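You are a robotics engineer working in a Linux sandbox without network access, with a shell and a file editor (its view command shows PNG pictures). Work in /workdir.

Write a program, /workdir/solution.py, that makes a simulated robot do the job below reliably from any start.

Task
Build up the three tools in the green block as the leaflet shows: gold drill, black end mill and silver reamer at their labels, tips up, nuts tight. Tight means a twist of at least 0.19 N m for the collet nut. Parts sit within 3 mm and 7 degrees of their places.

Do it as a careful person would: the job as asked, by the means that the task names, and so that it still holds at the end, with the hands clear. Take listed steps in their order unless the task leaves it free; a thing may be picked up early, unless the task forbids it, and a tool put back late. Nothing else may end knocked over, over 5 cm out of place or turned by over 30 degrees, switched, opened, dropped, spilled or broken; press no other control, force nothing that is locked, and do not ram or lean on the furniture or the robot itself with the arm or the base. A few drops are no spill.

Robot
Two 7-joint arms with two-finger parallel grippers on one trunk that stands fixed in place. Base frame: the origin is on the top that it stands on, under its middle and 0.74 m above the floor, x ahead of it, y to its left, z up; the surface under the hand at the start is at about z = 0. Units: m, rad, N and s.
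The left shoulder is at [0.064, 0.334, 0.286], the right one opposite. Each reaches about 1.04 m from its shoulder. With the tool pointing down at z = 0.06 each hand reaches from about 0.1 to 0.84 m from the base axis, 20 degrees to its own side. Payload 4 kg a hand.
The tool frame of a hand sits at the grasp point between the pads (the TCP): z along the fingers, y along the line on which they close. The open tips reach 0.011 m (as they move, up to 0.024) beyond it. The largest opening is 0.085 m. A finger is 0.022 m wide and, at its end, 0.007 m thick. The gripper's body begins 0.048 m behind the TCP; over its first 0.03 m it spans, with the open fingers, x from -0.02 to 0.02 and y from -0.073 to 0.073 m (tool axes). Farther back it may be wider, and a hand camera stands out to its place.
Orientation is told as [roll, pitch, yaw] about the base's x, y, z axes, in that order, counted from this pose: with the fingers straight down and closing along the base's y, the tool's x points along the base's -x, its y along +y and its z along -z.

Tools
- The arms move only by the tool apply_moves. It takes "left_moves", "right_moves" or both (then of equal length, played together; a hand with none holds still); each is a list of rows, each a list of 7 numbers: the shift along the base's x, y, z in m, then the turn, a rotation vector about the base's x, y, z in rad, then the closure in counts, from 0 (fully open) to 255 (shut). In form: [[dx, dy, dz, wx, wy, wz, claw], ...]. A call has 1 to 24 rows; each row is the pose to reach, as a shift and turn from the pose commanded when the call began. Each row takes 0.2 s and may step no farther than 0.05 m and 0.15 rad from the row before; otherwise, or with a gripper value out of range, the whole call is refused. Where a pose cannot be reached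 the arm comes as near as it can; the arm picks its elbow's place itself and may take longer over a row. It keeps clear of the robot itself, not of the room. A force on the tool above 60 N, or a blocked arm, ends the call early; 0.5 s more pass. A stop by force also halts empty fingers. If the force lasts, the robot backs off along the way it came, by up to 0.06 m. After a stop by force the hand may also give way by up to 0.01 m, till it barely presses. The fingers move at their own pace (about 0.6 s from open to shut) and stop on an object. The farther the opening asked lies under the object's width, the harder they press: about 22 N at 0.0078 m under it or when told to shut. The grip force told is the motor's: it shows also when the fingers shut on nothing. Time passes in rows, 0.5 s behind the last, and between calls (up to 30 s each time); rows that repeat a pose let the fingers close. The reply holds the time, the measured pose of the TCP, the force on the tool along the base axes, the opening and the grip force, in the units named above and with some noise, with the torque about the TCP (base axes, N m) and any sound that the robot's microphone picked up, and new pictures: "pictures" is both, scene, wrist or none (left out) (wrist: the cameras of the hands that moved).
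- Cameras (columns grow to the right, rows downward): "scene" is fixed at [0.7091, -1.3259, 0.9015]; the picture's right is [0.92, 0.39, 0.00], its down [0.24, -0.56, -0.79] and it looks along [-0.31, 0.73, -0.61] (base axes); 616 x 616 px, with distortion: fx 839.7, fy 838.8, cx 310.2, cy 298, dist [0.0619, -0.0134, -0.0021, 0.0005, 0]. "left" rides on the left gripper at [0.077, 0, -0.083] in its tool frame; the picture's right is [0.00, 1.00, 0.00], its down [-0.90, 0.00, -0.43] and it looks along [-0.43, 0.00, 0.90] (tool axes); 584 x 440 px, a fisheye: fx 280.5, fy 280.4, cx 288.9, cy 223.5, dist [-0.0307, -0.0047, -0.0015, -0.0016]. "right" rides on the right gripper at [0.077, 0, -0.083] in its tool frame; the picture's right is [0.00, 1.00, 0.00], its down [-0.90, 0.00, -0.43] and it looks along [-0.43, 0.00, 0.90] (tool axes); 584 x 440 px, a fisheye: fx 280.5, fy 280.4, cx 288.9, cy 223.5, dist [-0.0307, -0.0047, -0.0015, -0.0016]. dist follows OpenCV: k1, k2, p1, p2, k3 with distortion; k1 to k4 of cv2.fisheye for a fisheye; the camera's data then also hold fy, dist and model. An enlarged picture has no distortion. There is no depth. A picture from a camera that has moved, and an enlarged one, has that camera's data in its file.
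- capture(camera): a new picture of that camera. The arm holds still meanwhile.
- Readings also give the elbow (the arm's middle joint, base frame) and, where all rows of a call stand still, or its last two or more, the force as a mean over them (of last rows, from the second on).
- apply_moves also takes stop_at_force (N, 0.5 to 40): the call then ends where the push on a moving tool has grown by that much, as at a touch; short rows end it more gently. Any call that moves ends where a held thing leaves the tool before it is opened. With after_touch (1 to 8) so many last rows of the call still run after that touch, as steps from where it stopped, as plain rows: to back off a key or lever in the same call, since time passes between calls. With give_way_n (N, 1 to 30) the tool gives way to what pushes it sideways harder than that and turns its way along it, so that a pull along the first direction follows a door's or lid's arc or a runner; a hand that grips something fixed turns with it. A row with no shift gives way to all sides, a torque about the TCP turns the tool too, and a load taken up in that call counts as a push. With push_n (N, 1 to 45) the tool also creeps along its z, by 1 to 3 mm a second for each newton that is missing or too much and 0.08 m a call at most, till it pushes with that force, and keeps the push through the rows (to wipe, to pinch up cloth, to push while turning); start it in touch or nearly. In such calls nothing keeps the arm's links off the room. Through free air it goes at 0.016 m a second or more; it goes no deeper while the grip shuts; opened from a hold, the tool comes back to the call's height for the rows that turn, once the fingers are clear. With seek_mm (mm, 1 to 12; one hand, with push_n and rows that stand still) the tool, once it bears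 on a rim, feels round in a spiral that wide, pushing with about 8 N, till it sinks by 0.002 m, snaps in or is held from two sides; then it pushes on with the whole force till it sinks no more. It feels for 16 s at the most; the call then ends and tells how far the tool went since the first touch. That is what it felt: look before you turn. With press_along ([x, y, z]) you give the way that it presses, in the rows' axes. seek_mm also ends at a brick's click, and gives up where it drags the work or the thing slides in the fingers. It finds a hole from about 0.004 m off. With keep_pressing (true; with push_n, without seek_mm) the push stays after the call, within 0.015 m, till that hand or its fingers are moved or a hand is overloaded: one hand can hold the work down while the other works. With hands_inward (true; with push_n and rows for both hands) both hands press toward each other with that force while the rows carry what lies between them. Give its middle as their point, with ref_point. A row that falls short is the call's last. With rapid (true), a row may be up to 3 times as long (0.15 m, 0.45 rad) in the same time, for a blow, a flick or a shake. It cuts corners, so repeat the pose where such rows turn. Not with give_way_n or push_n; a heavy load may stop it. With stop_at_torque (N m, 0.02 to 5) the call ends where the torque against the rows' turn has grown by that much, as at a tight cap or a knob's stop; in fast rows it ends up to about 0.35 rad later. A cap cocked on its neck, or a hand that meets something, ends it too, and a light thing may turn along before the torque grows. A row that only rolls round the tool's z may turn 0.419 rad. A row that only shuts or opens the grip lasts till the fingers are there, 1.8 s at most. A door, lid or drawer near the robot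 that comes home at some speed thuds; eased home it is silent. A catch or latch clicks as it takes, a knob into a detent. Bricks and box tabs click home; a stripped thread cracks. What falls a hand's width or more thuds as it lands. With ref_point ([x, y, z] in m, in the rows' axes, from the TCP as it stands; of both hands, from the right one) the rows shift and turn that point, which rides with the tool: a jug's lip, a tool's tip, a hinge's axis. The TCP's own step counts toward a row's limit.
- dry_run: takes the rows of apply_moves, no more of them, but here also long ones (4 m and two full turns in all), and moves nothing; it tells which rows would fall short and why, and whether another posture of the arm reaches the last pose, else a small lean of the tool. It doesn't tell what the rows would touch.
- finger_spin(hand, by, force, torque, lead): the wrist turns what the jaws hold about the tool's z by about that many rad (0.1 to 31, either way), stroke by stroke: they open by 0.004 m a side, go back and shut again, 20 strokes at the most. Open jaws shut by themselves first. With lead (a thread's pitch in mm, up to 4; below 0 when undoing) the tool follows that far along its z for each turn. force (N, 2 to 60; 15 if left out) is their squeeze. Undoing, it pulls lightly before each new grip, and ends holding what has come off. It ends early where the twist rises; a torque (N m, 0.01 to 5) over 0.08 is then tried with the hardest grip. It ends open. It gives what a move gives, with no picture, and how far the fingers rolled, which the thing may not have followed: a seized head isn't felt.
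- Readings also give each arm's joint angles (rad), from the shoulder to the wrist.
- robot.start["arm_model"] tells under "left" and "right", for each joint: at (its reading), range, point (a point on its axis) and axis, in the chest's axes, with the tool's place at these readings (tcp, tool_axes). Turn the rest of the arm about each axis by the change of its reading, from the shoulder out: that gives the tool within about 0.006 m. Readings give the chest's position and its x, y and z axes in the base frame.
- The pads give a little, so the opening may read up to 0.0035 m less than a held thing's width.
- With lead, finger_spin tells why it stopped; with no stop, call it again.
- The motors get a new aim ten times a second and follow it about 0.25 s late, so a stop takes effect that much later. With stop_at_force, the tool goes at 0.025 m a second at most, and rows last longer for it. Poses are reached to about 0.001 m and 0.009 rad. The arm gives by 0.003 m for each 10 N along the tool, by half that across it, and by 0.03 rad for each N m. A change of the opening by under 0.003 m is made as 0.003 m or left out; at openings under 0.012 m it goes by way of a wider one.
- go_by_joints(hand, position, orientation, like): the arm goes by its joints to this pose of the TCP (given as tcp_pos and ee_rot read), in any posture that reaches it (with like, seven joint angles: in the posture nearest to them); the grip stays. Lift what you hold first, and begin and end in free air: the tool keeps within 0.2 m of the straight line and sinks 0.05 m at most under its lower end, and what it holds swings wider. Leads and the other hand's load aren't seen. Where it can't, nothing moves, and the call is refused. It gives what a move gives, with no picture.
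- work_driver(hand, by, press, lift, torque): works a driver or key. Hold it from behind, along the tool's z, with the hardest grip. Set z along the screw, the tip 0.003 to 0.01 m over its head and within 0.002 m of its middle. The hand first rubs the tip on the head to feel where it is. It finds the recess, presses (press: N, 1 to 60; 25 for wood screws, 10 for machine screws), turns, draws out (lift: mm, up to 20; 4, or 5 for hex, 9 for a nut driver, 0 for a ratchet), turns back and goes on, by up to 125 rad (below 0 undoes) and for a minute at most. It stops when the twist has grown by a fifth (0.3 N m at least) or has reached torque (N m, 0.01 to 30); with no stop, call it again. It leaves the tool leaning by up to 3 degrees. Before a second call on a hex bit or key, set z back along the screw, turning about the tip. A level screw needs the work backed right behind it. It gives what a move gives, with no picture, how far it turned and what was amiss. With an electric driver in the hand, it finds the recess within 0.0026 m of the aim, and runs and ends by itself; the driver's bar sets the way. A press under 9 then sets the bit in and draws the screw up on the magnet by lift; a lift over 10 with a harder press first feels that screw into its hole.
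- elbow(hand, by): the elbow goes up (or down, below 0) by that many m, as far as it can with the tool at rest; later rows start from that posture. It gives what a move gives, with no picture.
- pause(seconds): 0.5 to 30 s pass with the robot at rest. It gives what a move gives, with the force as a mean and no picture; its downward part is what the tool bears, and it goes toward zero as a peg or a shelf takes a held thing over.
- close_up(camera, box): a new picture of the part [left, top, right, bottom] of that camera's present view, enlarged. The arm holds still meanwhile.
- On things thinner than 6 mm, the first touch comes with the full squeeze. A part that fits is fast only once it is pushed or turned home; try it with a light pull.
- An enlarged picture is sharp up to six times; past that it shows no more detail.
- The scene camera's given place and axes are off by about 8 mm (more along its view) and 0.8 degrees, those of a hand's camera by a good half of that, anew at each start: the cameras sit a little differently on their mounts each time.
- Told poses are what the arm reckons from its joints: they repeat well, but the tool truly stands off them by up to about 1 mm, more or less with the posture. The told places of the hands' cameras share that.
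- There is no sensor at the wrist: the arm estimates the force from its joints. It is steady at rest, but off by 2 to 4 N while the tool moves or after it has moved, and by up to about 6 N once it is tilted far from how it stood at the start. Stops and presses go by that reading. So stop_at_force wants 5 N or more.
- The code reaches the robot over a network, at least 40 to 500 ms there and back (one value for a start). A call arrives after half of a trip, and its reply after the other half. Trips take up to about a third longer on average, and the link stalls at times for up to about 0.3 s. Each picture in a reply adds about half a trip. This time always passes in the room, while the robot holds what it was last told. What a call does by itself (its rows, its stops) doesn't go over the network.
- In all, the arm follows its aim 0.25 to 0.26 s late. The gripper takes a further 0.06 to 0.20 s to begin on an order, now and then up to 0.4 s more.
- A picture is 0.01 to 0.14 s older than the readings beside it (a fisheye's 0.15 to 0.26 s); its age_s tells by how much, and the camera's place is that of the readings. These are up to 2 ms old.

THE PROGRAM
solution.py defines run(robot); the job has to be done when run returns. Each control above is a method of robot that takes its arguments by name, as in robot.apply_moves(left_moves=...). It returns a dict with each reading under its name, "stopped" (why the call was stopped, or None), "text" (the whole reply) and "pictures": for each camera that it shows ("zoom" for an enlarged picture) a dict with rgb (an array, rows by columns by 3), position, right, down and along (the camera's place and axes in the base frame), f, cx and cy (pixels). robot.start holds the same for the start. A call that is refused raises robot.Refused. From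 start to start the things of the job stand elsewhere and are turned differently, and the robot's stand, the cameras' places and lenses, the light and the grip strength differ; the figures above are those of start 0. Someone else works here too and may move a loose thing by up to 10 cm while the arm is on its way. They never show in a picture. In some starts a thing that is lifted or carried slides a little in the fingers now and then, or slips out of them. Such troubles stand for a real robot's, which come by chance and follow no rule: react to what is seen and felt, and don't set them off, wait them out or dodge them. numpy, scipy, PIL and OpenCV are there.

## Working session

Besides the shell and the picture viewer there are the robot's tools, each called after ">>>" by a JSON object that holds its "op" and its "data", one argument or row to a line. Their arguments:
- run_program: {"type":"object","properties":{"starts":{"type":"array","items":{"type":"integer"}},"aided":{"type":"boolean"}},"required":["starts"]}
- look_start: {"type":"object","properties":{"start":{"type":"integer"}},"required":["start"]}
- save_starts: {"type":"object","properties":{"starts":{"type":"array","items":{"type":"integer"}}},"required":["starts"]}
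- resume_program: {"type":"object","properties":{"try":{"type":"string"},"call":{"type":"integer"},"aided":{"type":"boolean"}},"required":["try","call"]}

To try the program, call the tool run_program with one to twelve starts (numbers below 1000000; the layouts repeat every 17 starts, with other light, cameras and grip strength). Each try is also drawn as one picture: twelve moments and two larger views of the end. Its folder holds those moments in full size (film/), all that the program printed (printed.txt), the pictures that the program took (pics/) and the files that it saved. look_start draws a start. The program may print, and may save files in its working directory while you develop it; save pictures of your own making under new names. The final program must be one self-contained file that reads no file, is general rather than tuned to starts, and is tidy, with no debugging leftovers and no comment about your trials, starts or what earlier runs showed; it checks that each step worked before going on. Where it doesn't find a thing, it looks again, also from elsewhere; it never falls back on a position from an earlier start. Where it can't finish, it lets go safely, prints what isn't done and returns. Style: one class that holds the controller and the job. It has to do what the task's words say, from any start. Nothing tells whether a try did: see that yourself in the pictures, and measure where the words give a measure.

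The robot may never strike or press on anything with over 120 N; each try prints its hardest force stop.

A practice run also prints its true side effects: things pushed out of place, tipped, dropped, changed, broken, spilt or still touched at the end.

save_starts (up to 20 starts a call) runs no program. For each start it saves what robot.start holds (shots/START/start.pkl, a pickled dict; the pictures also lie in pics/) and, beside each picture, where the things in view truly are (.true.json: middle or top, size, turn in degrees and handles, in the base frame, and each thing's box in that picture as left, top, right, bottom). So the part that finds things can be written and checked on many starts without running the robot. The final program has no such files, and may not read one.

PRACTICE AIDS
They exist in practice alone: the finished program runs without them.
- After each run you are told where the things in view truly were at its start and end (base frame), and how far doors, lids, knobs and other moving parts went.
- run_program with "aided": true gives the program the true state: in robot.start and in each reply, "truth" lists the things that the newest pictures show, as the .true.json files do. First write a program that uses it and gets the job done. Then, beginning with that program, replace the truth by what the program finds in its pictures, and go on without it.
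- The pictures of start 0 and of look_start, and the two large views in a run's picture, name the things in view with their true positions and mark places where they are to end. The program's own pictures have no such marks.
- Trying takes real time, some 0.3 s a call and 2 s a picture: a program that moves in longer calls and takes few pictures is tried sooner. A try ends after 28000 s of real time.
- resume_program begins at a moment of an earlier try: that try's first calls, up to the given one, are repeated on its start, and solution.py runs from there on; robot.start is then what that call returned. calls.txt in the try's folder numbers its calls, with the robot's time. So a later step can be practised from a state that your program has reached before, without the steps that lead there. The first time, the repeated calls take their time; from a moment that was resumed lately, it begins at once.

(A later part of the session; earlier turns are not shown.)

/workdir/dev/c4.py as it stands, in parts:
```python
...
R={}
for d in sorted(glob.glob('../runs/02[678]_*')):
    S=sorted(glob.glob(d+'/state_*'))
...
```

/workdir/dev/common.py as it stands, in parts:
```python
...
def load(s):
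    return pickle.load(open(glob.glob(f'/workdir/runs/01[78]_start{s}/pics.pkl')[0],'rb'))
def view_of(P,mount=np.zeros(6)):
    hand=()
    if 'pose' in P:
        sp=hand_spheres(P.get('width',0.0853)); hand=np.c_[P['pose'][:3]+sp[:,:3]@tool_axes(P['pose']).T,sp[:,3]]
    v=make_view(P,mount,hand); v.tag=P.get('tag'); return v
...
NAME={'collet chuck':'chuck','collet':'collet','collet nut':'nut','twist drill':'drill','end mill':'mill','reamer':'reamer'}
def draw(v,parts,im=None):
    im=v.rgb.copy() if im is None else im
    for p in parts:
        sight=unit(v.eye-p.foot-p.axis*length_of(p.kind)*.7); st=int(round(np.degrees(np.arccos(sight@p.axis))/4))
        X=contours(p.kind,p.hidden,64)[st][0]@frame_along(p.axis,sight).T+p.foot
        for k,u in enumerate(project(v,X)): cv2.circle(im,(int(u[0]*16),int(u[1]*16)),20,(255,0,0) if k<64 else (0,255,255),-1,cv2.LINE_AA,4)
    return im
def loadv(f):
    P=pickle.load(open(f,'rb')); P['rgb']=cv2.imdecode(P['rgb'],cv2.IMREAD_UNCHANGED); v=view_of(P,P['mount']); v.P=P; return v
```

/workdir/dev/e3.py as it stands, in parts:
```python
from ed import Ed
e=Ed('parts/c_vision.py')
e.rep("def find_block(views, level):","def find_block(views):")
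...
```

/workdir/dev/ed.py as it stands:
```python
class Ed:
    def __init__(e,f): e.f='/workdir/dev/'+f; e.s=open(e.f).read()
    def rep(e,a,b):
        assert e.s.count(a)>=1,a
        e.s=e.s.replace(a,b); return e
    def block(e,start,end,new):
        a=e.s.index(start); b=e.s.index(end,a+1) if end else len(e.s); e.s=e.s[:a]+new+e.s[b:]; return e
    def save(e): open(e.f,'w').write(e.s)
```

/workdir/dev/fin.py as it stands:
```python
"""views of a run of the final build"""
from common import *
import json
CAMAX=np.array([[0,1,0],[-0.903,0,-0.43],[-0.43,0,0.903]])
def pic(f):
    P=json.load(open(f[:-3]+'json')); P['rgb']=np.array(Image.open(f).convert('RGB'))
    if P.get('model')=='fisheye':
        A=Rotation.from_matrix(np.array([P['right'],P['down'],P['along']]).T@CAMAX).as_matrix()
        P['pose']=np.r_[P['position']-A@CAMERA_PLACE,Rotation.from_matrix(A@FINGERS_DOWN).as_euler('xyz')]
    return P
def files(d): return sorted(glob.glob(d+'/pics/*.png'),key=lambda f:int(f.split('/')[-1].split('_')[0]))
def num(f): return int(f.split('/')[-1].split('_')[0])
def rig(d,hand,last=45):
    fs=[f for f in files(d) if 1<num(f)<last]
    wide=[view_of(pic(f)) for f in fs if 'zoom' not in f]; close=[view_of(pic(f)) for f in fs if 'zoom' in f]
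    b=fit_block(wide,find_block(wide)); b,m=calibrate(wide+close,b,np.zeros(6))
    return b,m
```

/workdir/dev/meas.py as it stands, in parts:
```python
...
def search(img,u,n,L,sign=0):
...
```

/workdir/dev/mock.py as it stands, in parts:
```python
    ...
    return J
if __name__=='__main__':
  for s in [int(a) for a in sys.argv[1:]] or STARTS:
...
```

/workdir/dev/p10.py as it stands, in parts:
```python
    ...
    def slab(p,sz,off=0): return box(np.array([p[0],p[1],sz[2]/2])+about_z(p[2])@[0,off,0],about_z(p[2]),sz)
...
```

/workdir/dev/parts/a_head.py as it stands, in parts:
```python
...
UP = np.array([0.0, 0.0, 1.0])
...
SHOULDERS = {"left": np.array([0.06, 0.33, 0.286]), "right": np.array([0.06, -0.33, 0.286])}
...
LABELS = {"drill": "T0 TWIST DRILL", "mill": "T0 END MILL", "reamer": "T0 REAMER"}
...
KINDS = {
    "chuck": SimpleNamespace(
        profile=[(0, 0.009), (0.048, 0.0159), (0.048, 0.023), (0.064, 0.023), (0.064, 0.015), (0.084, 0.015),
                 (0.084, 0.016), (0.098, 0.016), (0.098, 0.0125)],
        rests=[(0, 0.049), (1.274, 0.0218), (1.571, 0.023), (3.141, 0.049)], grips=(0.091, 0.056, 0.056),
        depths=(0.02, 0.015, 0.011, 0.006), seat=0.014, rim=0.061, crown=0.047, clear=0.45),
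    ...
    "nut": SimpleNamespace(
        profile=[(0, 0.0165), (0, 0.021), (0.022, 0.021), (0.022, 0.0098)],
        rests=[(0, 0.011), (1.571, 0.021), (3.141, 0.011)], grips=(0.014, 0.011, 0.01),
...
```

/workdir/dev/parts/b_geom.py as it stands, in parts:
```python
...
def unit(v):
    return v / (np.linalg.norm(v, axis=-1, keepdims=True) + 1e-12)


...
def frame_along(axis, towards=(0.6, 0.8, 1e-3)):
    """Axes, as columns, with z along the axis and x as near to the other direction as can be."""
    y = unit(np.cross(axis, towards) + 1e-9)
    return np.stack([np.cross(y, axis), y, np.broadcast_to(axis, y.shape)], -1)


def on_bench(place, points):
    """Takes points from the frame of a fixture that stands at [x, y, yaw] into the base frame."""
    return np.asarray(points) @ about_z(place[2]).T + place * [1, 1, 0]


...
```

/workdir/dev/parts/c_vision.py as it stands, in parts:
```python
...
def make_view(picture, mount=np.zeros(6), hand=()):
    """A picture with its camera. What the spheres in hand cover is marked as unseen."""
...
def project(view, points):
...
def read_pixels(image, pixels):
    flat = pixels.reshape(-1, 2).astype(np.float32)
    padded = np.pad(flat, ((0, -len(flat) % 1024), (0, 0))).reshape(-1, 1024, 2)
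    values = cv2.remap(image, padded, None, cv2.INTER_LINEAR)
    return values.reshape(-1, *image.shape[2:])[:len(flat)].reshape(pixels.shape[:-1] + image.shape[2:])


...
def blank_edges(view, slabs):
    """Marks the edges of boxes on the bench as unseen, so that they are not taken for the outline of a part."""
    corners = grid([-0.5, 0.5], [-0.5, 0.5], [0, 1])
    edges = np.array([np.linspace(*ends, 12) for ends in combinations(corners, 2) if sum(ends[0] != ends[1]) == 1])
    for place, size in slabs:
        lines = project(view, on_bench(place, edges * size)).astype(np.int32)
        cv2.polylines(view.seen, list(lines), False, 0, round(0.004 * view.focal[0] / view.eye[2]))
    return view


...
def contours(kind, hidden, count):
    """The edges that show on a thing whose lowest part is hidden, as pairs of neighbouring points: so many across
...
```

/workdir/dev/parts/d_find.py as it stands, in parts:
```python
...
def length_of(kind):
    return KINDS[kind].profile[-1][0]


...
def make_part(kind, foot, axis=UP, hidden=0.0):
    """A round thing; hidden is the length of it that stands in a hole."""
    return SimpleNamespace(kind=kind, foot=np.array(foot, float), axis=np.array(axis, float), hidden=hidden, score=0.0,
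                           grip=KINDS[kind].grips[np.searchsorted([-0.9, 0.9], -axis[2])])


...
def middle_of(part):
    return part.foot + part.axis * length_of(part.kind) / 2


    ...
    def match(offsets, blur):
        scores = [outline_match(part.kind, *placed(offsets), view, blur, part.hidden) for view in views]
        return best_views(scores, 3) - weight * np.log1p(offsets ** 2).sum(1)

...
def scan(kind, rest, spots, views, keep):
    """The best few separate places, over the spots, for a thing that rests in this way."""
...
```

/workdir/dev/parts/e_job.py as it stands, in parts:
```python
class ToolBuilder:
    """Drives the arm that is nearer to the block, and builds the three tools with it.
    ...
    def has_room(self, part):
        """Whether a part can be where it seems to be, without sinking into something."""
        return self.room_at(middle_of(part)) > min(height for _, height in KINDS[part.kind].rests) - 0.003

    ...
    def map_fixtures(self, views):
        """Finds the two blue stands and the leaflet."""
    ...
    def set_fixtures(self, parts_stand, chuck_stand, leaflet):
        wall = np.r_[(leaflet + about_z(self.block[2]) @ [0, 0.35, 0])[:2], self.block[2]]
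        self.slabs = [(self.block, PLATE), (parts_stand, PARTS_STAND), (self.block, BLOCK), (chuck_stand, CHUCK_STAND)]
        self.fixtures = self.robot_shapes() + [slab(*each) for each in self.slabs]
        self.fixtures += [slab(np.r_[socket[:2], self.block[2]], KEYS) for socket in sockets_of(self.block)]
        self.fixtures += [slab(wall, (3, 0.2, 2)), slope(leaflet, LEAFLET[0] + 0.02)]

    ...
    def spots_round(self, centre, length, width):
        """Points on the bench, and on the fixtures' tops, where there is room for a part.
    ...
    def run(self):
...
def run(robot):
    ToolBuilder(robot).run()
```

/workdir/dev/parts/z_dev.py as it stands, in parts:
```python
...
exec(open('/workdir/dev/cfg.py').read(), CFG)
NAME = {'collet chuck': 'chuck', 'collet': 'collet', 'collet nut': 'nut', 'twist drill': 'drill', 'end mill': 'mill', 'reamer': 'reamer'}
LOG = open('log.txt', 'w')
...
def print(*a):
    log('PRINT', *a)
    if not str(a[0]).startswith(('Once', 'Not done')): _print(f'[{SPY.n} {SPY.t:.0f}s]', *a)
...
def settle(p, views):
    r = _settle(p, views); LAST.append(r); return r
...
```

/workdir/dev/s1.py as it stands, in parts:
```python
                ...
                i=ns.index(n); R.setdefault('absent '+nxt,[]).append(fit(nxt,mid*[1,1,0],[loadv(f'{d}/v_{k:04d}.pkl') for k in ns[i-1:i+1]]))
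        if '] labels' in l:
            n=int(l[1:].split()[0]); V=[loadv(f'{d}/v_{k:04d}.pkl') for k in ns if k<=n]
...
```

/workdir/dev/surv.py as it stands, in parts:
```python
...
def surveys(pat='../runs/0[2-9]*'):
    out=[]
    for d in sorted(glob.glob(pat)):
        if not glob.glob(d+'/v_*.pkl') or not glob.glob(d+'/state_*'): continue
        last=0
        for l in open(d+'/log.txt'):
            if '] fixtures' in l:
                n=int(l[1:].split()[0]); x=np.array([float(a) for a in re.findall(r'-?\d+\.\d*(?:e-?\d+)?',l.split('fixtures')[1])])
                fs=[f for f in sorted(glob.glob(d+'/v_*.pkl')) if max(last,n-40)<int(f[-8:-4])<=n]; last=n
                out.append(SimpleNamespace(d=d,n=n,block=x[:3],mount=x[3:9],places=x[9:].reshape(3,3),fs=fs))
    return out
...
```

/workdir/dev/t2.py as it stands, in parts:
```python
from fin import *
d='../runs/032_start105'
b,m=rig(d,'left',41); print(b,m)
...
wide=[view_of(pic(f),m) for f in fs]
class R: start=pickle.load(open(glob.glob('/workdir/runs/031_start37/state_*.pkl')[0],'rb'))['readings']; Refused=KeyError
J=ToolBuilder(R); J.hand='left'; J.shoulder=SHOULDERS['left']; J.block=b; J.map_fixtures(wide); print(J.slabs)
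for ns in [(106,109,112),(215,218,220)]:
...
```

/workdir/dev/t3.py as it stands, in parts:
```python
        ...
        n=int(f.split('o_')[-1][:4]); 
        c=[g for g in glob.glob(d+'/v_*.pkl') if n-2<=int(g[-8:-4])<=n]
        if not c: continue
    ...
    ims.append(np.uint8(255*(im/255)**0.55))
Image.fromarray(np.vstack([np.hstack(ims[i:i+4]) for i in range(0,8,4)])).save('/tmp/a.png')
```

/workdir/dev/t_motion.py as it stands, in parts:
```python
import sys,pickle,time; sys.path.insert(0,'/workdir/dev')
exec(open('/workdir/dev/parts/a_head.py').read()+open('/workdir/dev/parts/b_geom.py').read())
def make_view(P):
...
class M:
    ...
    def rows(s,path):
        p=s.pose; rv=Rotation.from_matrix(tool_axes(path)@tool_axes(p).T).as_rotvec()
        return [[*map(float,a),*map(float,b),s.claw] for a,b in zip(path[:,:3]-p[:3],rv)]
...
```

```bash
cd /workdir/dev; cat > e1.py <<'E'
from ed import Ed
e=Ed('parts/a_head.py')
e.rep("profile=[(0, 0.0165), (0, 0.021), (0.022, 0.021), (0.022, 0.0098)],","profile=[(0, 0.0165), (0, 0.021), (0.019, 0.021), (0.022, 0.0186), (0.022, 0.0098)],").save()
E
python3 e1.py; grep -n "0.0186" parts/a_head.py; cat ../runs/032_start102/pics/390_zoom.json; echo; for d in ../runs/02[3-9]_* ../runs/031_*; do echo -n "$d $(grep -c '] inspect' $d/log.txt) $(grep '] inspect' $d/log.txt | grep -c NOTHING) $(ls $d/v_* 2>/dev/null | wc -l); "; done; grep '] inspect' ../runs/031_start37/log.txt | sed -n '14,18p'; df -h /workdir | tail -1; free -g
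```

```text
69:        profile=[(0, 0.0165), (0, 0.021), (0.019, 0.021), (0.022, 0.0186), (0.022, 0.0098)],
{"position": [0.3668, -0.3438, 0.2126], "right": [0.5007, -0.8656, 0.0049], "down": [-0.7068, -0.4056, 0.5796], "along": [-0.4997, -0.2936, -0.8149], "f": 624.1, "cx": 282.1, "cy": 432.7, "age_s": 0.232}
../runs/023_start1 14 0 87; ../runs/023_start3 12 0 74; ../runs/024_start0 12 0 29; ../runs/024_start10 39 7 115; ../runs/024_start2 221 159 380; ../runs/024_start4 13 1 43; ../runs/024_start5 14 2 85; ../runs/024_start6 24 0 76; ../runs/024_start7 16 4 31; ../runs/024_start9 27 5 79; ../runs/025_start5 0 0 12; ../runs/026_start11 22 1 107; ../runs/026_start14 12 0 78; ../runs/026_start15 72 19 172; ../runs/026_start21 70 51 225; ../runs/026_start22 15 3 103; ../runs/026_start26 54 21 178; ../runs/026_start27 24 4 115; ../runs/026_start8 19 7 66; ../runs/027_start0 12 0 45; ../runs/027_start1 12 0 46; ../runs/027_start12 12 0 49; ../runs/027_start13 12 0 46; ../runs/027_start3 12 0 48; ../runs/027_start6 12 0 47; ../runs/028_start0 12 0 51; ../runs/028_start1 12 0 51; ../runs/028_start14 12 0 53; ../runs/028_start2 0 0 213; ../runs/028_start7 14 2 56; ../runs/028_start8 12 0 52; ../runs/029_start14 0 0 14; ../runs/031_start11 12 0 112; ../runs/031_start15 12 0 93; ../runs/031_start21 24 3 134; ../runs/031_start26 43 5 174; ../runs/031_start37 54 19 183; ../runs/031_start38 35 1 196; ../runs/031_start39 41 5 171; ../runs/031_start43 15 1 135; ../runs/031_start44 20 0 114; ../runs/031_start50 12 0 95; [190 424s 695r] inspect ['nut'] [0.108  0.0278 0.035 ] -> nut mid [0.1077 0.0276 0.035 ] tilt 0.0 score 0.49 ERR [-0.3 -0.4  0. ] true tilt 0 yaw -133.0 [('nut', 0.49), ('nut', 0.33), ('nut', 0.33)]
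[193 430s 705r] inspect ['nut'] [0.0557 0.0771 0.035 ] -> nut mid [0.0546 0.0765 0.035 ] tilt 0.0 score 0.47 ERR [-0.4 -0.5  0. ] true tilt 0 yaw -133.0 [('nut', 0.47), ('nut', 0.33), ('nut', 0.28)]
[195 434s 711r] inspect ['nut'] [0.0022 0.1264 0.035 ] -> nut mid [0.0017 0.1252 0.035 ] tilt 0.0 score 0.44 ERR [-0.3 -0.8  0. ] true tilt 0 yaw -133.0 [('nut', 0.44), ('nut', 0.29), ('nut', 0.27)]
[198 440s 721r] inspect ['mill'] [0.1468 0.0701 0.041 ] -> drill mid [0.1467 0.07   0.044 ] tilt 0.0 score 0.59 ERR [-0.3 -1.   3. ] true tilt 0 yaw -133.0 [('drill', 0.59), ('drill', 0.23), ('drill', 0.2)]
[200 442s 725r] inspect ['drill'] [0.0941 0.1192 0.044 ] -> mill mid [0.0943 0.1191 0.041 ] tilt 0.0 score 0.68 ERR [ 0.3 -0.9 -3. ] true tilt 0 yaw -133.0 [('mill', 0.68), ('mill', 0.4), ('mill', 0.3)]
/dev/vda        252G  6.7G   75G   9% /
               total        used        free      shared  buff/cache   available
Mem:               3           0           3           0           0           3
Swap:              0           0           0
```

```bash
cd /workdir/dev; cat > ds.py <<'E'
"""dataset of close looks"""
from fin import *
import re
class R: start=pickle.load(open(sorted(glob.glob('/workdir/runs/031_start37/state_*.pkl'))[0],'rb'))['readings']; Refused=KeyError
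def job(hand,block,places,readings=None):
    J=ToolBuilder(R); J.hand=hand; J.shoulder=SHOULDERS[hand]; J.block=np.array(block)
    if readings: J.readings=readings
    if places is not None: J.set_fixtures(*places)
    return J
def arr(s): return np.array(s.replace(',',' ').split(),float)
def views_of(e):
    return [loadv(f) if f.endswith('pkl') else view_of(pic(f),e.mount) for f in e.files]
if __name__=='__main__':
    E=[]
    for d in sorted(glob.glob('../runs/02[678]_*')+glob.glob('../runs/031_*')):
        st=sorted(glob.glob(d+'/state_*.pkl'))
        if not st: continue
        S=pickle.load(open(st[0],'rb')); last=0; vs={int(f[-8:-4]):f for f in glob.glob(d+'/v_*.pkl')}; places=None
        for l in open(d+'/log.txt'):
            m=re.match(r'\[(\d+) ',l)
            if not m: continue
            n=int(m.group(1))
            if '] fixtures' in l:
                A=[arr(x) for x in re.findall(r'\[([-\d., e]+)\]',l[l.index('fixtures'):])]; block,places=A[0],A[2:]; last=n
            elif '] labels' in l: last=n
            elif '] inspect' in l and places:
                fs=[vs[k] for k in range(last+1,n+1) if k in vs][-3:]; last=n
                if not fs: continue
                point=arr(re.search(r"'\] \[([^\]]*)\]",l).group(1)); wide="'chuck', 'collet'" in l.split('->')[0]
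                T=[(NAME[t['name']],np.array(t['centre']),t['tilt']) for f in fs for t in pickle.load(open(f,'rb'))['truth'] if t['name'] in NAME]
                E.append(SimpleNamespace(files=fs,hand=S['hand'],readings=S['readings'],block=block,places=places,point=point,reach=0.036 if wide else 0.012,truth=T,tag=d[8:]+f':{n}',found='NOTHING' not in l))
    T102=[('chuck',[0.297,-0.269,0.063],0),('collet',[0.285,-0.393,0.011],83),('drill',[0.469,-0.522,0.044],0),('chuck',[0.23,-0.202,0.063],0),('collet',[0.297,-0.269,0.106],0),('mill',[0.508,-0.462,0.041],0),('chuck',[0.364,-0.336,0.063],0),('collet',[0.23,-0.201,0.106],0),('reamer',[0.429,-0.582,0.046],0),('nut',[0.477,-0.614,0.035],0),('nut',[0.517,-0.554,0.035],0),('nut',[0.557,-0.494,0.035],0)]
    T105=[('chuck',[0.235,0.366,0.049],0),('collet',[0.197,0.427,0.018],0),('drill',[0.094,0.119,0.044],0),('chuck',[0.449,0.241,0.049],0),('collet',[0.406,0.184,0.018],0),('mill',[0.147,0.071,0.041],0),('chuck',[0.247,0.516,0.049],0),('collet',[0.181,0.33,0.018],0),('reamer',[0.042,0.168,0.046],0),('nut',[0.002,0.126,0.035],0),('nut',[0.055,0.077,0.035],0),('nut',[0.108,0.028,0.035],0)]
    for d,hand,first,T,like in [('../runs/032_start102','right',316,T102,'031_start39'),('../runs/032_start105','left',42,T105,'031_start37')]:
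        b,m=rig(d,hand,41); rd=pickle.load(open(sorted(glob.glob(f'../runs/{like}/state_*.pkl'))[0],'rb'))['readings']
        J=job(hand,b,None,rd); got=[]; sf=J.set_fixtures; J.set_fixtures=lambda *a:(got.append(a),sf(*a))
        J.map_fixtures([view_of(pic(f),m) for f in files(d) if 1<num(f)<31 and 'zoom' not in f])
        cur=None
        for f in files(d):
            if num(f)<first or 'zoom' not in f: cur=None; continue
            P=json.load(open(f[:-3]+'json')); P['rgb']=np.zeros((2,2,3),np.uint8); v=make_view(P,m); w,h=Image.open(f).size
            ray=np.r_[(np.array([w,h])/2-v.centre)/v.focal,1]@v.axes; aim=v.eye+ray*(v.eye[2]-0.022)/-ray[2]
            if cur and len(cur.files)<3 and np.linalg.norm(aim-cur.last)<0.035: cur.files.append(f); cur.last=aim
            else: cur=SimpleNamespace(files=[f],hand=hand,readings=rd,block=b,places=got[0],point=aim,last=aim,reach=0.036,mount=m,truth=[(k,np.array(c),t) for k,c,t in T],tag=d[8:]+f':{num(f)}',found=None); E.append(cur)
    pickle.dump(E,open('ds.pkl','wb')); print(len(E),Counter((len(e.files),e.found) for e in E))
E
time python3 ds.py
```

```text
821 Counter({(1, True): 419, (2, True): 126, (1, None): 73, (2, None): 57, (3, False): 50, (2, False): 44, (1, False): 36, (3, None): 13, (3, True): 3})
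real	0m10.155s
user	0m8.699s
sys	0m1.135s
```

```bash
cd /workdir/dev; cat > e1.py <<'E'
from ed import Ed
e=Ed('parts/c_vision.py')
e.rep('''        lines = project(view, on_bench(place, edges * size)).astype(np.int32)
        cv2.polylines(view.seen, list(lines), False, 0, round(0.004 * view.focal[0] / view.eye[2]))''','''        lines = on_bench(place, edges * size)
        lines = lines[slab(place, size)(lines[:, 6] + 0.001 * unit(view.eye - lines[:, 6])) > 0]
        cv2.polylines(view.seen, list(np.int32(project(view, lines))), False, 0,
                      round(0.004 * view.focal[0] / view.eye[2]))''').rep("Marks the edges of boxes on the bench as unseen","Marks the open edges of boxes on the bench as unseen").save()
E
python3 e1.py; cat > cands.py <<'E'
from ds import *
import multiprocessing as mp
cv2.setNumThreads(1)
def same(a,b): return a==b or a in LABELS and b in LABELS
def label(p,truth):
    mid=middle_of(p); tilt=np.degrees(np.arccos(np.clip(p.axis[2],-1,1)))
    for k,c,t in truth:
        if same(k,p.kind) and np.linalg.norm((c-mid)[:2])<0.006 and abs(c[2]-mid[2])<.008 and (abs(t-tilt)<25 or t>60 and 60<tilt<120): return 'true'
    for k,c,t in truth:
        if np.linalg.norm((c-mid)[:2])<0.035+0.03*(k=='chuck' and t>30 or k in LABELS and t>30): return 'near' if same(k,p.kind) else 'other'
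    return 'false'
def setup(e):
    J=job(e.hand,e.block,e.places,e.readings); J.strewn=True
    for k,c,t in e.truth:
        if c[2]>0.055 and t<10 and k=='chuck': J.loose.append(make_part(k,c-length_of(k)/2*UP))
    return J
def one(e):
    J=setup(e); V=[blank_edges(v,J.slabs) for v in views_of(e)]; out=[]
    spots=J.spots_round(e.point,2*e.reach,2*e.reach)
    for k in sorted({1,len(V)}):
        for kind in ('chuck','collet','nut','mill'):
            fits=[p for rest in KINDS[kind].rests for p in scan(kind,rest,spots,V[:k],3)]
            fits=[settle(p,V[:k]) for p in sorted(fits,key=certainty)[-3:]]
            out+=[(k,dict(vars(p)),label(p,e.truth)) for p in fits if J.has_room(p)]
    return out
if __name__=='__main__':
    E=pickle.load(open('ds.pkl','rb'))
    E=[e for i,e in enumerate(E) if not(e.found and len(e.files)==1) or i%4==0]
    print(len(E),flush=True)
    with mp.Pool(2) as P:
        for e,c in zip(E,P.imap(one,E)): e.cands=c
    pickle.dump(E,open('cands.pkl','wb'))
E
export OMP_NUM_THREADS=1 OPENBLAS_NUM_THREADS=1; time python3 cands.py
```

```text
507multiprocessing.pool.RemoteTraceback: 
"""
Traceback (most recent call last):
  File "/workdir/dev/cands.py", line 22, in one
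    fits=[p for rest in KINDS[kind].rests for p in scan(kind,rest,spots,V[:k],3)]
                                                   ~~~~^^^^^^^^^^^^^^^^^^^^^^^^^
  File "/workdir/dev/parts/d_find.py", line 98, in scan
    shown = np.flatnonzero(read_pixels(view.seen, project(view, middles)) > 0)
                           ~~~~~~~~~~~^^^^^^^^^^^^^^^^^^^^^^^^^^^^^^^^^^^
  File "/workdir/dev/parts/c_vision.py", line 44, in read_pixels
    values = cv2.remap(image, padded, None, cv2.INTER_LINEAR)
cv2.error: OpenCV(4.12.0) /io/opencv/modules/imgproc/src/imgwarp.cpp:1703: error: (-215:Assertion failed) !_map1.empty() in function 'remap'

"""

The above exception was the direct cause of the following exception:

Traceback (most recent call last):
  File "/workdir/dev/cands.py", line 31, in <module>
    for e,c in zip(E,P.imap(one,E)): e.cands=c
               ~~~^^^^^^^^^^^^^^^^^
cv2.error: OpenCV(4.12.0) /io/opencv/modules/imgproc/src/imgwarp.cpp:1703: error: (-215:Assertion failed) !_map1.empty() in function 'remap'


real	7m5.380s
user	13m54.589s
sys	0m8.666s
```

```bash
cd /workdir/dev; cat > e1.py <<'E'
from ed import Ed
Ed('parts/c_vision.py').rep("((0, -len(flat) % 1024), (0, 0))","((0, 1024 - len(flat) % 1024), (0, 0))").save()
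E
python3 e1.py; export OMP_NUM_THREADS=1 OPENBLAS_NUM_THREADS=1; time python3 cands.py
```

```text
507
real	8m42.928s
user	17m4.763s
sys	0m11.198s
```

```bash
cd /workdir/dev; cat > rep.py <<'E'
from ds import *
def report(E,score=lambda c:c[1]['score'],worst=0):
    for kind in ('chuck','collet','nut','mill'):
        for multi in (0,1):
            for lying in (0,1):
                R={'true':[],'false':[],'near':[]}
                for e in E:
                    C=[c for c in e.cands if c[1]['kind']==kind and (c[0]>1)==multi]
                    # a sequence with a true fit: its best true one; otherwise the best false one
                    for lab in R:
                        if lab=='near' and any(c[2]=='true' for c in C): continue
                        s=[(score(c)-0.14*bool(c[1]['hidden']),e.tag) for c in C if c[2]==lab and (c[1]['axis'][2]<.9)==lying]
                        if s: R[lab].append(max(s))
                t,f,n=(np.array([x for x,_ in R[k]]) for k in R)
                q=lambda a,p: np.percentile(a,p).round(2) if len(a) else ''
                print(f"{kind:6s} {'multi' if multi else 'one  '} {'lying' if lying else 'stand'} true n={len(t):3d} {q(t,[0,5,25,50])}  false n={len(f):3d} {q(f,[50,90,98,100])} near n={len(n)} {q(n,[50,100])}")
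                if worst: print('      ',[(round(float(a),2),b) for a,b in sorted(R['true'])[:worst]],[(round(float(a),2),b) for a,b in sorted(R['false'])[-worst:]])
if __name__=='__main__': report(pickle.load(open('cands.pkl','rb')),worst=3)
E
python3 rep.py
```

```text
chuck  one   stand true n= 71 [0.25 0.31 0.37 0.39]  false n= 22 [0.06 0.1  0.12 0.13] near n=6 [0.15 0.22]
       [(0.25, '032_start105:515'), (0.26, '032_start105:238'), (0.28, '032_start105:434')] [(0.1, '032_start102:615'), (0.12, '031_start37:327'), (0.13, '032_start102:605')]
chuck  one   lying true n= 19 [0.39 0.39 0.42 0.44]  false n=177 [0.09 0.14 0.18 0.25] near n=12 [0.13 0.23]
       [(0.39, '026_start26:96'), (0.39, '031_start38:226'), (0.4, '031_start26:74')] [(0.2, '026_start8:67'), (0.24, '026_start26:231'), (0.25, '026_start22:91')]
chuck  multi stand true n= 47 [0.22 0.29 0.33 0.37]  false n=  5 [0.05 0.06 0.07 0.07] near n=4 [0.08 0.1 ]
       [(0.22, '032_start105:355'), (0.27, '032_start105:515'), (0.28, '032_start105:282')] [(0.05, '031_start37:269'), (0.05, '026_start21:414'), (0.07, '032_start102:533')]
chuck  multi lying true n= 19 [0.37 0.39 0.4  0.45]  false n=104 [0.06 0.09 0.13 0.15] near n=9 [0.08 0.12]
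       [(0.37, '031_start38:226'), (0.39, '031_start43:72'), (0.39, '031_start26:74')] [(0.14, '026_start22:91'), (0.14, '031_start37:210'), (0.15, '026_start8:67')]
collet one   stand true n= 51 [0.31 0.36 0.4  0.47]  false n= 82 [0.18 0.26 0.3  0.32] near n=0 
       [(0.31, '026_start27:44'), (0.33, '032_start105:294'), (0.36, '031_start39:71')] [(0.3, '026_start15:523'), (0.31, '026_start8:81'), (0.32, '026_start22:66')]
collet one   lying true n= 15 [0.27 0.27 0.31 0.36]  false n=180 [0.14 0.27 0.29 0.31] near n=5 [0.13 0.14]
       [(0.27, '031_start37:221'), (0.27, '031_start38:347'), (0.31, '032_start102:390')] [(0.3, '026_start22:91'), (0.3, '026_start15:523'), (0.31, '026_start26:254')]
collet multi stand true n= 20 [0.31 0.32 0.35 0.39]  false n=  9 [0.09 0.12 0.13 0.13] near n=0 
       [(0.31, '032_start105:65'), (0.32, '032_start105:56'), (0.32, '031_start39:71')] [(0.1, '032_start105:86'), (0.12, '031_start37:310'), (0.13, '026_start21:665')]
collet multi lying true n= 15 [0.25 0.25 0.3  0.34]  false n=113 [0.11 0.21 0.3  0.34] near n=4 [0.08 0.13]
       [(0.25, '032_start102:517'), (0.26, '032_start102:843'), (0.26, '032_start102:390')] [(0.3, '026_start15:490'), (0.31, '026_start26:246'), (0.34, '026_start15:506')]
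nut    one   stand true n= 94 [0.38 0.45 0.52 0.56]  false n= 42 [0.1  0.15 0.3  0.39] near n=2 [0.23 0.24]
       [(0.38, '031_start21:54'), (0.39, '026_start21:50'), (0.43, '031_start11:83')] [(0.16, '026_start8:94'), (0.28, '032_start105:51'), (0.39, '032_start105:46')]
nut    one   lying true n=  3 [0.57 0.57 0.58 0.59]  false n=184 [0.11 0.19 0.3  0.38] near n=5 [0.31 0.41]
       [(0.57, '031_start43:598'), (0.59, '031_start43:539'), (0.7, '031_start38:615')] [(0.34, '026_start22:91'), (0.36, '026_start8:67'), (0.38, '032_start105:46')]
nut    multi stand true n= 58 [0.33 0.39 0.45 0.47]  false n= 35 [0.07 0.11 0.15 0.2 ] near n=1 [0.18 0.18]
       [(0.33, '032_start105:496'), (0.37, '026_start21:684'), (0.38, '032_start105:215')] [(0.12, '026_start26:246'), (0.12, '026_start15:506'), (0.2, '032_start105:46')]
nut    multi lying true n=  3 [0.49 0.5  0.54 0.6 ]  false n=113 [0.07 0.13 0.2  0.29] near n=6 [0.25 0.46]
       [(0.49, '031_start43:598'), (0.6, '031_start43:539'), (0.64, '031_start38:615')] [(0.21, '026_start26:74'), (0.27, '032_start105:46'), (0.29, '031_start37:210')]
mill   one   stand true n= 46 [0.36 0.4  0.48 0.5 ]  false n= 44 [0.22 0.25 0.26 0.27] near n=2 [0.2  0.21]
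       [(0.36, '032_start105:81'), (0.37, '026_start21:58'), (0.4, '031_start21:62')] [(0.26, '032_start105:355'), (0.26, '026_start21:493'), (0.27, '032_start102:869')]
mill   one   lying true n=  0   false n=204 [0.16 0.26 0.42 0.47] near n=13 [0.17 0.26]
       [] [(0.46, '031_start37:210'), (0.47, '026_start22:91'), (0.47, '026_start26:74')]
mill   multi stand true n= 10 [0.39 0.39 0.42 0.44]  false n= 41 [0.2  0.23 0.25 0.31] near n=0 
       [(0.39, '031_start11:97'), (0.4, '032_start105:81'), (0.42, '026_start21:58')] [(0.23, '026_start26:305'), (0.23, '032_start102:415'), (0.31, '026_start21:694')]
mill   multi lying true n=  1 [0.57 0.57 0.57 0.57]  false n=134 [0.14 0.26 0.32 0.43] near n=10 [0.12 0.16]
       [(0.57, '031_start26:498')] [(0.33, '032_start102:365'), (0.33, '032_start102:415'), (0.43, '031_start37:210')]
```

```bash
cd /workdir/dev; cat > t5.py <<'E'
from cands import *
E=pickle.load(open('cands.pkl','rb'))
L=[]
for kind,n in (('collet',10),('mill',5),('nut',3)):
    C=[max(((c[1]['score'],i,c[1]) for c in e.cands if c[0]>1 and c[2]=='false' and c[1]['kind']==kind and c[1]['axis'][2]<.9),key=lambda x:x[0],default=(0,)) for i,e in enumerate(E)]
    L+=sorted(C,key=lambda x:-x[0])[:n]
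ims=[]
for s,i,p in L:
    e=E[i]; p=SimpleNamespace(**p); J=setup(e); v=blank_edges(views_of(e)[0],J.slabs); c=middle_of(p)
    u=project(v,c); r=0.05/np.linalg.norm(v.eye-c)*v.focal[0]
    im=cv2.resize(cv2.getRectSubPix(draw(v,[p],np.uint8(v.rgb*(0.6+0.4*v.seen[...,None]))),(int(2*r),int(2*r)),tuple(map(float,u))),(260,260),interpolation=cv2.INTER_AREA)
    cv2.putText(im,f'{e.tag[2:]} {s:.2f} n{len(e.files)}',(4,16),0,.5,(255,255,0)); ims.append(im); print(e.tag,p.kind,c.round(3),p.axis.round(2))
Image.fromarray(np.vstack([np.hstack(ims[i:i+6]) for i in range(0,18,6)])).save('/tmp/a.png')
E
python3 t5.py
```

```text
026_start15:506 collet [ 0.053 -0.182  0.068] [-0.36 -0.3  -0.89]
026_start26:246 collet [ 0.097 -0.196  0.071] [-0.23 -0.34 -0.91]
026_start15:490 collet [ 0.162 -0.076  0.065] [ 0.18 -0.49 -0.85]
031_start37:210 collet [0.583 0.192 0.016] [0.82 0.57 0.01]
026_start26:281 collet [ 0.132 -0.046  0.064] [ 0.2  -0.52 -0.83]
026_start15:517 collet [ 0.163 -0.073  0.067] [-0.46 -0.28 -0.84]
026_start15:502 collet [ 0.109 -0.129  0.068] [-0.53 -0.14 -0.84]
026_start26:331 collet [ 0.115 -0.12   0.065] [ 0.34 -0.42 -0.84]
026_start21:414 collet [ 0.317 -0.589  0.035] [ 0.41 -0.04 -0.91]
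026_start21:533 collet [ 0.372 -0.548  0.041] [ 0.22  0.45 -0.87]
031_start37:210 mill [0.61  0.187 0.005] [ 0.67 -0.74 -0.  ]
032_start102:415 mill [ 0.188 -0.225  0.024] [ 0.73 -0.48  0.49]
032_start102:365 mill [ 0.173 -0.186  0.03 ] [0.23 0.75 0.62]
032_start102:721 mill [ 0.176 -0.185  0.024] [0.32 0.8  0.5 ]
032_start102:664 mill [ 0.177 -0.185  0.021] [0.35 0.83 0.44]
031_start37:210 nut [0.59  0.187 0.021] [ 0.77  0.64 -0.  ]
032_start105:46 nut [0.296 0.53  0.017] [ 0.51  0.11 -0.85]
026_start26:74 nut [-0.06   0.017  0.021] [ 1.   -0.01 -0.  ]
```

View /tmp/a.png

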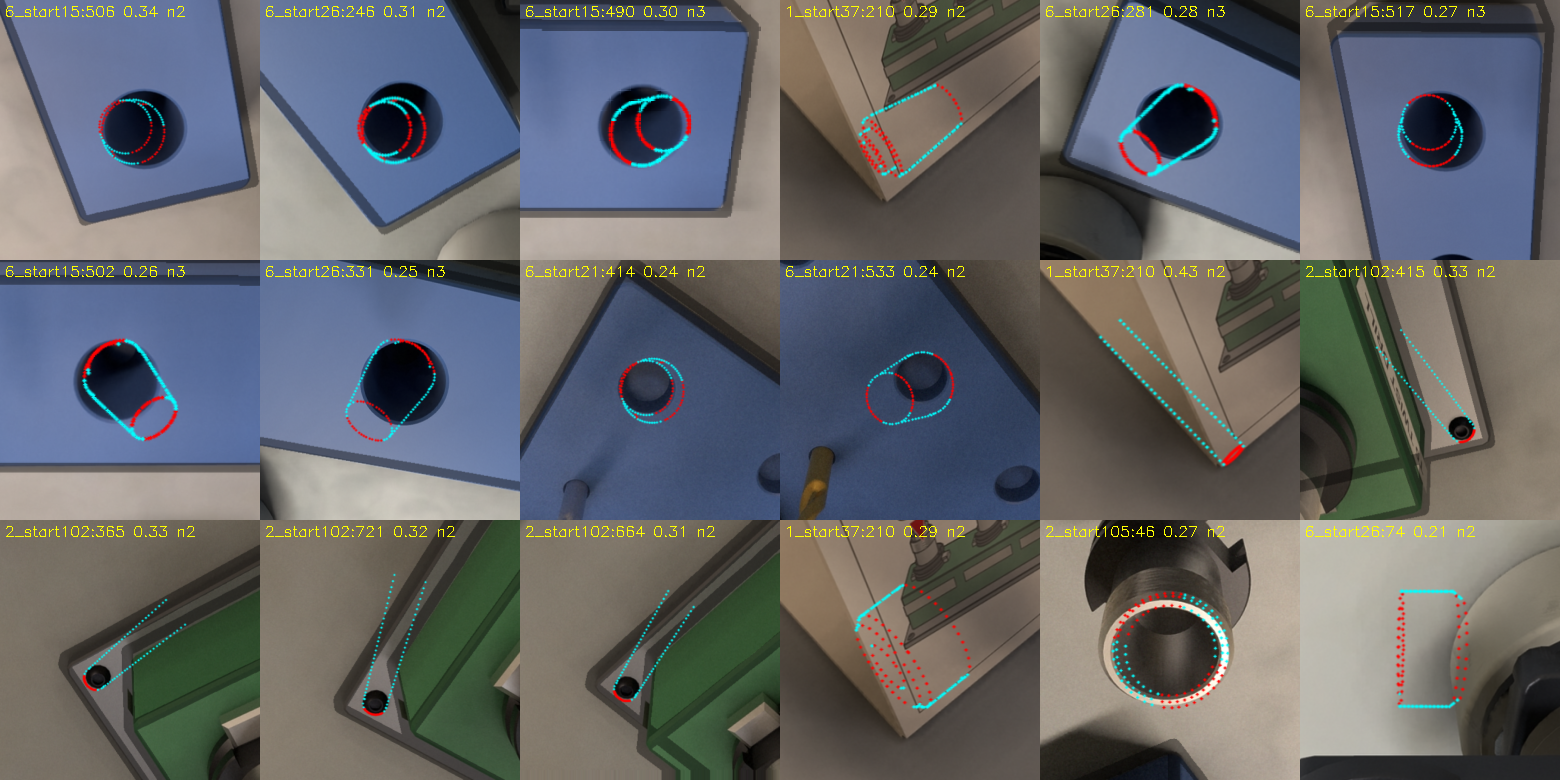

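```bash
cd /workdir/dev; cat > feat.py <<'E'
from cands import *
def fields(view,blur=0.001):
    focal=view.focal[0]; sharp=max(0.7,0.0006*focal)
    image=cv2.GaussianBlur(np.log(view.rgb.astype(np.float32)+20),(0,0),sharp)
    image-=cv2.GaussianBlur(image,(0,0),4*sharp)
    dx,dy=(cv2.Sobel(image,cv2.CV_32F,i,1-i,scale=sharp/8) for i in (1,0))
    field=np.stack([(dx*dx-dy*dy).mean(-1),2*(dx*dy).mean(-1)],-1); strength=(dx*dx+dy*dy).mean(-1)
    reach=2*int(2*sharp)+1; D=cv2.dilate(strength,np.ones((reach,reach))); med=np.median(strength[view.seen>0]) if view.seen.any() else 1e-5
    out=[]
    for den in (D+0.011**2,D+0.006**2,D+0.003**2,D+4*med,strength+0.004**2,strength+4*med):
        out.append(cv2.GaussianBlur(field*(view.seen/den)[...,None].astype(np.float32),(0,0),blur*focal)*np.float32(np.hypot(1,blur*focal/sharp)))
    return out,med**.5
def one(e):
    J=setup(e); V=[blank_edges(v,J.slabs) for v in views_of(e)]; F=[fields(v) for v in V]; out=[]
    for k,p,lab in e.cands:
        p=SimpleNamespace(**p); rows=[]
        if p.score<0.14: out.append(None); continue
        for v,(fs,med) in zip(V[:k],F):
            sight=unit(v.eye-p.foot-p.axis*length_of(p.kind)*.7); st=int(round(np.degrees(np.arccos(sight@p.axis))/4))
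            X=contours(p.kind,p.hidden,64)[st]@frame_along(p.axis,sight).T+p.foot
            u=project(v,X[0]); run=project(v,X[1])-u; x,y=run.T
            M=[(f[...,0]*(y*y-x*x)-f[...,1]*2*x*y)/(x*x+y*y+1e-9) for f in (read_pixels(f,u) for f in fs)]
            rows.append(dict(M=np.float32(M),u=np.float32(u),c=project(v,middle_of(p)),seen=read_pixels(v.seen,u),med=med,local=np.float32(contours(p.kind,p.hidden,64)[st][0])))
        out.append(rows)
    return out
if __name__=='__main__':
    E=pickle.load(open('cands.pkl','rb'))
    with mp.Pool(2) as P:
        for e,c in zip(E,P.imap(one,E)): e.cands=[(*a,b) for a,b in zip(e.cands,c) if b]
    pickle.dump(E,open('feat.pkl','wb'))
E
export OMP_NUM_THREADS=1 OPENBLAS_NUM_THREADS=1; time python3 feat.py
cat > t6.py <<'E'
from ds import *
E=pickle.load(open('feat.pkl','rb'))
print('noise',np.percentile([r['med'] for e in E for c in e.cands for r in c[3]],[0,10,50,90,100]))
def base(r,i):
    a,l=r['M'][i].reshape(2,64).mean(1); return (a+l)/2-0.3*abs(a-l)
def sect(r,i,n=8,low=4):
    d=r['u']-r['c']; o=np.argsort(np.arctan2(d[:,1],d[:,0])); return np.sort(r['M'][i][o].reshape(n,-1).mean(1))[:low].mean()
def runs(r,i,n=16,low=8): return np.sort(r['M'][i].reshape(n,-1).mean(1))[:low].mean()
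def conc(r,i,n=16,cap=.4): return np.minimum(r['M'][i].reshape(n,-1).mean(1),cap).mean()/cap
def quad(r,i):
    L=r['local']; a=np.arange(128)<64; s=L[:,1]>0
    g=[r['M'][i][m].mean() for m in (a&s,a&~s,~a&s,~a&~s) if m.any()]; return np.min(g)
def show(name,f,agg=np.mean):
    s=f'{name:16s}'
    for multi in (1,0):
      for kind in ('chuck','collet','nut','mill'):
        T,F=[],[]
        for e in E:
            C=[c for c in e.cands if c[1]['kind']==kind and (c[0]>1)==multi and (multi or c[1]['axis'][2]>.9)]
            t=[c for c in C if c[2]=='true']
            if t: T.append(agg([f(r) for r in max(t,key=lambda c:c[1]['score'])[3]]))
            x=[agg([f(r) for r in c[3]]) for c in C if c[2]=='false']
            if x: F.append(max(x))
        T=np.sort(T); F=np.sort(np.r_[0,0,0,F])
        s+=f' |{kind[:3]} {T[0]:.2f} {T[2]:.2f} / {F[-3]:.2f} {F[-1]:.2f}'
    print(s.replace('0.','.'))
if __name__=='__main__':
  for i in range(6):
    show(f'base{i}',lambda r:base(r,i)); show(f'sect{i}',lambda r:sect(r,i)); show(f'runs{i}',lambda r:runs(r,i)); show(f'conc{i}',lambda r:conc(r,i)); show(f'quad{i}',lambda r:quad(r,i))
E
python3 t6.py
```

```text
noise [0.0012 0.0017 0.0033 0.0068 0.0094]
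base0            |chu .22 .28 / .00 .15 |col .25 .26 / .30 .34 |nut .33 .38 / .21 .29 |mil .53 .56 / .37 .45 |chu .25 .28 / .00 .00 |col .31 .36 / .30 .32 |nut .38 .43 / .16 .39 |mil .50 .54 / .40 .41
sect0            |chu .09 .15 / .00 .02 |col .16 .19 / .15 .16 |nut .28 .31 / .07 .23 |mil .39 .46 / .26 .35 |chu .09 .14 / .00 .00 |col .18 .26 / .21 .24 |nut .31 .35 / .05 .34 |mil .40 .47 / .29 .31
runs0            |chu .08 .11 / .00 .01 |col .14 .16 / .13 .16 |nut .23 .29 / .04 .22 |mil .40 .43 / .24 .34 |chu .08 .10 / .00 .00 |col .16 .24 / .11 .12 |nut .28 .31 / .04 .25 |mil .40 .45 / .27 .29
conc0            |chu .55 .61 / .00 .33 |col .60 .64 / .63 .68 |nut .73 .80 / .39 .53 |mil .90 .95 / .73 .78 |chu .57 .62 / .00 .00 |col .68 .79 / .59 .60 |nut .84 .87 / .40 .80 |mil .91 .93 / .76 .80
quad0            |chu .12 .15 / .00 .00 |col .17 .18 / .17 .20 |nut .26 .29 / .02 .22 |mil .35 .45 / .25 .33 |chu .13 .18 / .00 .00 |col .18 .26 / .27 .31 |nut .31 .36 / .07 .37 |mil .32 .38 / .27 .31
base1            |chu .23 .29 / .00 .16 |col .27 .28 / .33 .37 |nut .35 .39 / .21 .30 |mil .54 .58 / .38 .46 |chu .26 .30 / .00 .00 |col .35 .37 / .32 .34 |nut .40 .44 / .19 .41 |mil .51 .57 / .41 .42
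sect1            |chu .09 .16 / .00 .02 |col .17 .20 / .16 .17 |nut .28 .32 / .06 .23 |mil .40 .47 / .26 .35 |chu .09 .15 / .00 .00 |col .22 .29 / .23 .26 |nut .32 .36 / .06 .36 |mil .42 .48 / .29 .31
runs1            |chu .09 .12 / .00 .01 |col .15 .18 / .15 .16 |nut .24 .30 / .05 .24 |mil .41 .45 / .25 .35 |chu .09 .11 / .00 .00 |col .20 .26 / .13 .15 |nut .29 .33 / .06 .26 |mil .41 .46 / .29 .29
conc1            |chu .56 .63 / .00 .34 |col .62 .67 / .67 .70 |nut .74 .81 / .43 .54 |mil .90 .95 / .73 .81 |chu .58 .63 / .00 .00 |col .74 .82 / .62 .65 |nut .86 .90 / .44 .82 |mil .91 .95 / .79 .82
quad1            |chu .12 .17 / .00 .00 |col .19 .21 / .20 .22 |nut .27 .30 / .03 .23 |mil .36 .45 / .26 .34 |chu .13 .19 / .00 .00 |col .21 .29 / .28 .32 |nut .32 .37 / .09 .39 |mil .33 .41 / .28 .30
base2            |chu .23 .30 / .00 .17 |col .27 .28 / .33 .38 |nut .35 .40 / .20 .30 |mil .54 .58 / .38 .48 |chu .27 .30 / .00 .00 |col .36 .37 / .32 .35 |nut .40 .45 / .20 .42 |mil .52 .58 / .43 .43
sect2            |chu .09 .16 / .00 .03 |col .17 .21 / .16 .17 |nut .29 .32 / .07 .23 |mil .41 .47 / .27 .36 |chu .09 .16 / .00 .00 |col .24 .30 / .24 .27 |nut .32 .36 / .06 .37 |mil .42 .49 / .30 .33
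runs2            |chu .09 .13 / .00 .01 |col .15 .18 / .15 .16 |nut .25 .30 / .05 .24 |mil .41 .45 / .26 .35 |chu .09 .11 / .00 .00 |col .22 .27 / .15 .16 |nut .29 .34 / .07 .27 |mil .42 .48 / .29 .31
conc2            |chu .56 .64 / .00 .35 |col .63 .69 / .68 .70 |nut .75 .81 / .44 .56 |mil .90 .95 / .74 .83 |chu .59 .64 / .00 .00 |col .77 .83 / .64 .68 |nut .86 .90 / .46 .83 |mil .91 .96 / .81 .83
quad2            |chu .13 .17 / .00 .00 |col .20 .22 / .21 .23 |nut .27 .30 / .05 .24 |mil .37 .46 / .26 .34 |chu .13 .20 / .00 .00 |col .22 .30 / .28 .32 |nut .32 .37 / .10 .39 |mil .33 .42 / .29 .30
base3            |chu .22 .28 / .00 .17 |col .26 .27 / .33 .38 |nut .33 .37 / .21 .30 |mil .51 .53 / .38 .48 |chu .25 .29 / .00 .00 |col .34 .37 / .32 .34 |nut .36 .42 / .20 .40 |mil .48 .53 / .40 .41
sect3            |chu .09 .15 / .00 .03 |col .16 .20 / .16 .17 |nut .27 .31 / .05 .23 |mil .38 .47 / .26 .36 |chu .09 .15 / .00 .00 |col .22 .26 / .24 .27 |nut .29 .35 / .06 .35 |mil .39 .48 / .29 .31
runs3            |chu .08 .11 / .00 .01 |col .14 .17 / .15 .16 |nut .23 .29 / .04 .23 |mil .39 .43 / .26 .34 |chu .09 .10 / .00 .00 |col .20 .25 / .15 .17 |nut .25 .31 / .07 .25 |mil .39 .45 / .27 .29
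conc3            |chu .55 .62 / .00 .35 |col .61 .66 / .68 .70 |nut .71 .77 / .43 .53 |mil .89 .94 / .73 .83 |chu .57 .62 / .00 .00 |col .75 .82 / .64 .68 |nut .81 .88 / .46 .81 |mil .88 .92 / .77 .82
quad3            |chu .12 .15 / .00 .00 |col .16 .19 / .21 .23 |nut .26 .28 / .03 .22 |mil .36 .43 / .25 .33 |chu .13 .18 / .00 .00 |col .18 .27 / .27 .32 |nut .31 .34 / .10 .38 |mil .30 .37 / .27 .31
base4            |chu .42 .55 / .00 .28 |col .49 .52 / .59 .70 |nut .62 .72 / .35 .57 |mil .94 .98 / .72 .89 |chu .47 .54 / .00 .00 |col .56 .68 / .53 .56 |nut .69 .75 / .34 .76 |mil .90 .95 / .76 .81
sect4            |chu .18 .30 / .00 .05 |col .36 .38 / .30 .34 |nut .51 .57 / .11 .47 |mil .79 .85 / .49 .72 |chu .16 .27 / .00 .00 |col .40 .52 / .40 .41 |nut .57 .63 / .11 .71 |mil .77 .87 / .54 .58
runs4            |chu .16 .22 / .00 .01 |col .33 .34 / .29 .31 |nut .44 .55 / .09 .44 |mil .78 .83 / .48 .68 |chu .15 .19 / .00 .00 |col .33 .48 / .23 .28 |nut .51 .57 / .11 .48 |mil .74 .83 / .53 .58
conc4            |chu .66 .76 / .00 .44 |col .85 .86 / .81 .82 |nut .87 .93 / .56 .59 |mil .95 .97 / .80 .93 |chu .64 .72 / .00 .00 |col .88 .92 / .79 .85 |nut .95 .95 / .63 .93 |mil .98 .99 / .85 .91
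quad4            |chu .22 .33 / .00 .00 |col .34 .42 / .41 .44 |nut .48 .56 / .05 .46 |mil .69 .78 / .47 .66 |chu .25 .36 / .00 .00 |col .40 .41 / .49 .51 |nut .54 .62 / .18 .71 |mil .68 .75 / .54 .57
base5            |chu .38 .49 / .00 .29 |col .45 .47 / .59 .72 |nut .54 .62 / .34 .54 |mil .80 .86 / .71 .90 |chu .43 .49 / .00 .00 |col .53 .56 / .54 .55 |nut .55 .66 / .34 .70 |mil .73 .84 / .73 .76
sect5            |chu .16 .26 / .00 .05 |col .31 .33 / .30 .35 |nut .45 .51 / .10 .43 |mil .67 .72 / .48 .72 |chu .15 .23 / .00 .00 |col .37 .41 / .40 .42 |nut .45 .56 / .11 .64 |mil .61 .77 / .52 .57
runs5            |chu .14 .20 / .00 .02 |col .29 .29 / .30 .32 |nut .37 .48 / .06 .40 |mil .67 .70 / .48 .66 |chu .14 .17 / .00 .00 |col .30 .42 / .25 .31 |nut .39 .48 / .11 .42 |mil .59 .70 / .51 .57
conc5            |chu .65 .72 / .00 .44 |col .82 .84 / .81 .82 |nut .83 .89 / .52 .56 |mil .94 .97 / .78 .94 |chu .64 .70 / .00 .00 |col .86 .91 / .81 .87 |nut .92 .93 / .64 .90 |mil .93 .97 / .80 .92
quad5            |chu .20 .26 / .00 .00 |col .20 .32 / .43 .45 |nut .43 .48 / .02 .41 |mil .62 .67 / .47 .64 |chu .22 .30 / .00 .00 |col .31 .39 / .48 .50 |nut .48 .52 / .17 .65 |mil .52 .57 / .49 .56
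real	0m26.384s
user	0m43.791s
sys	0m7.826s
```

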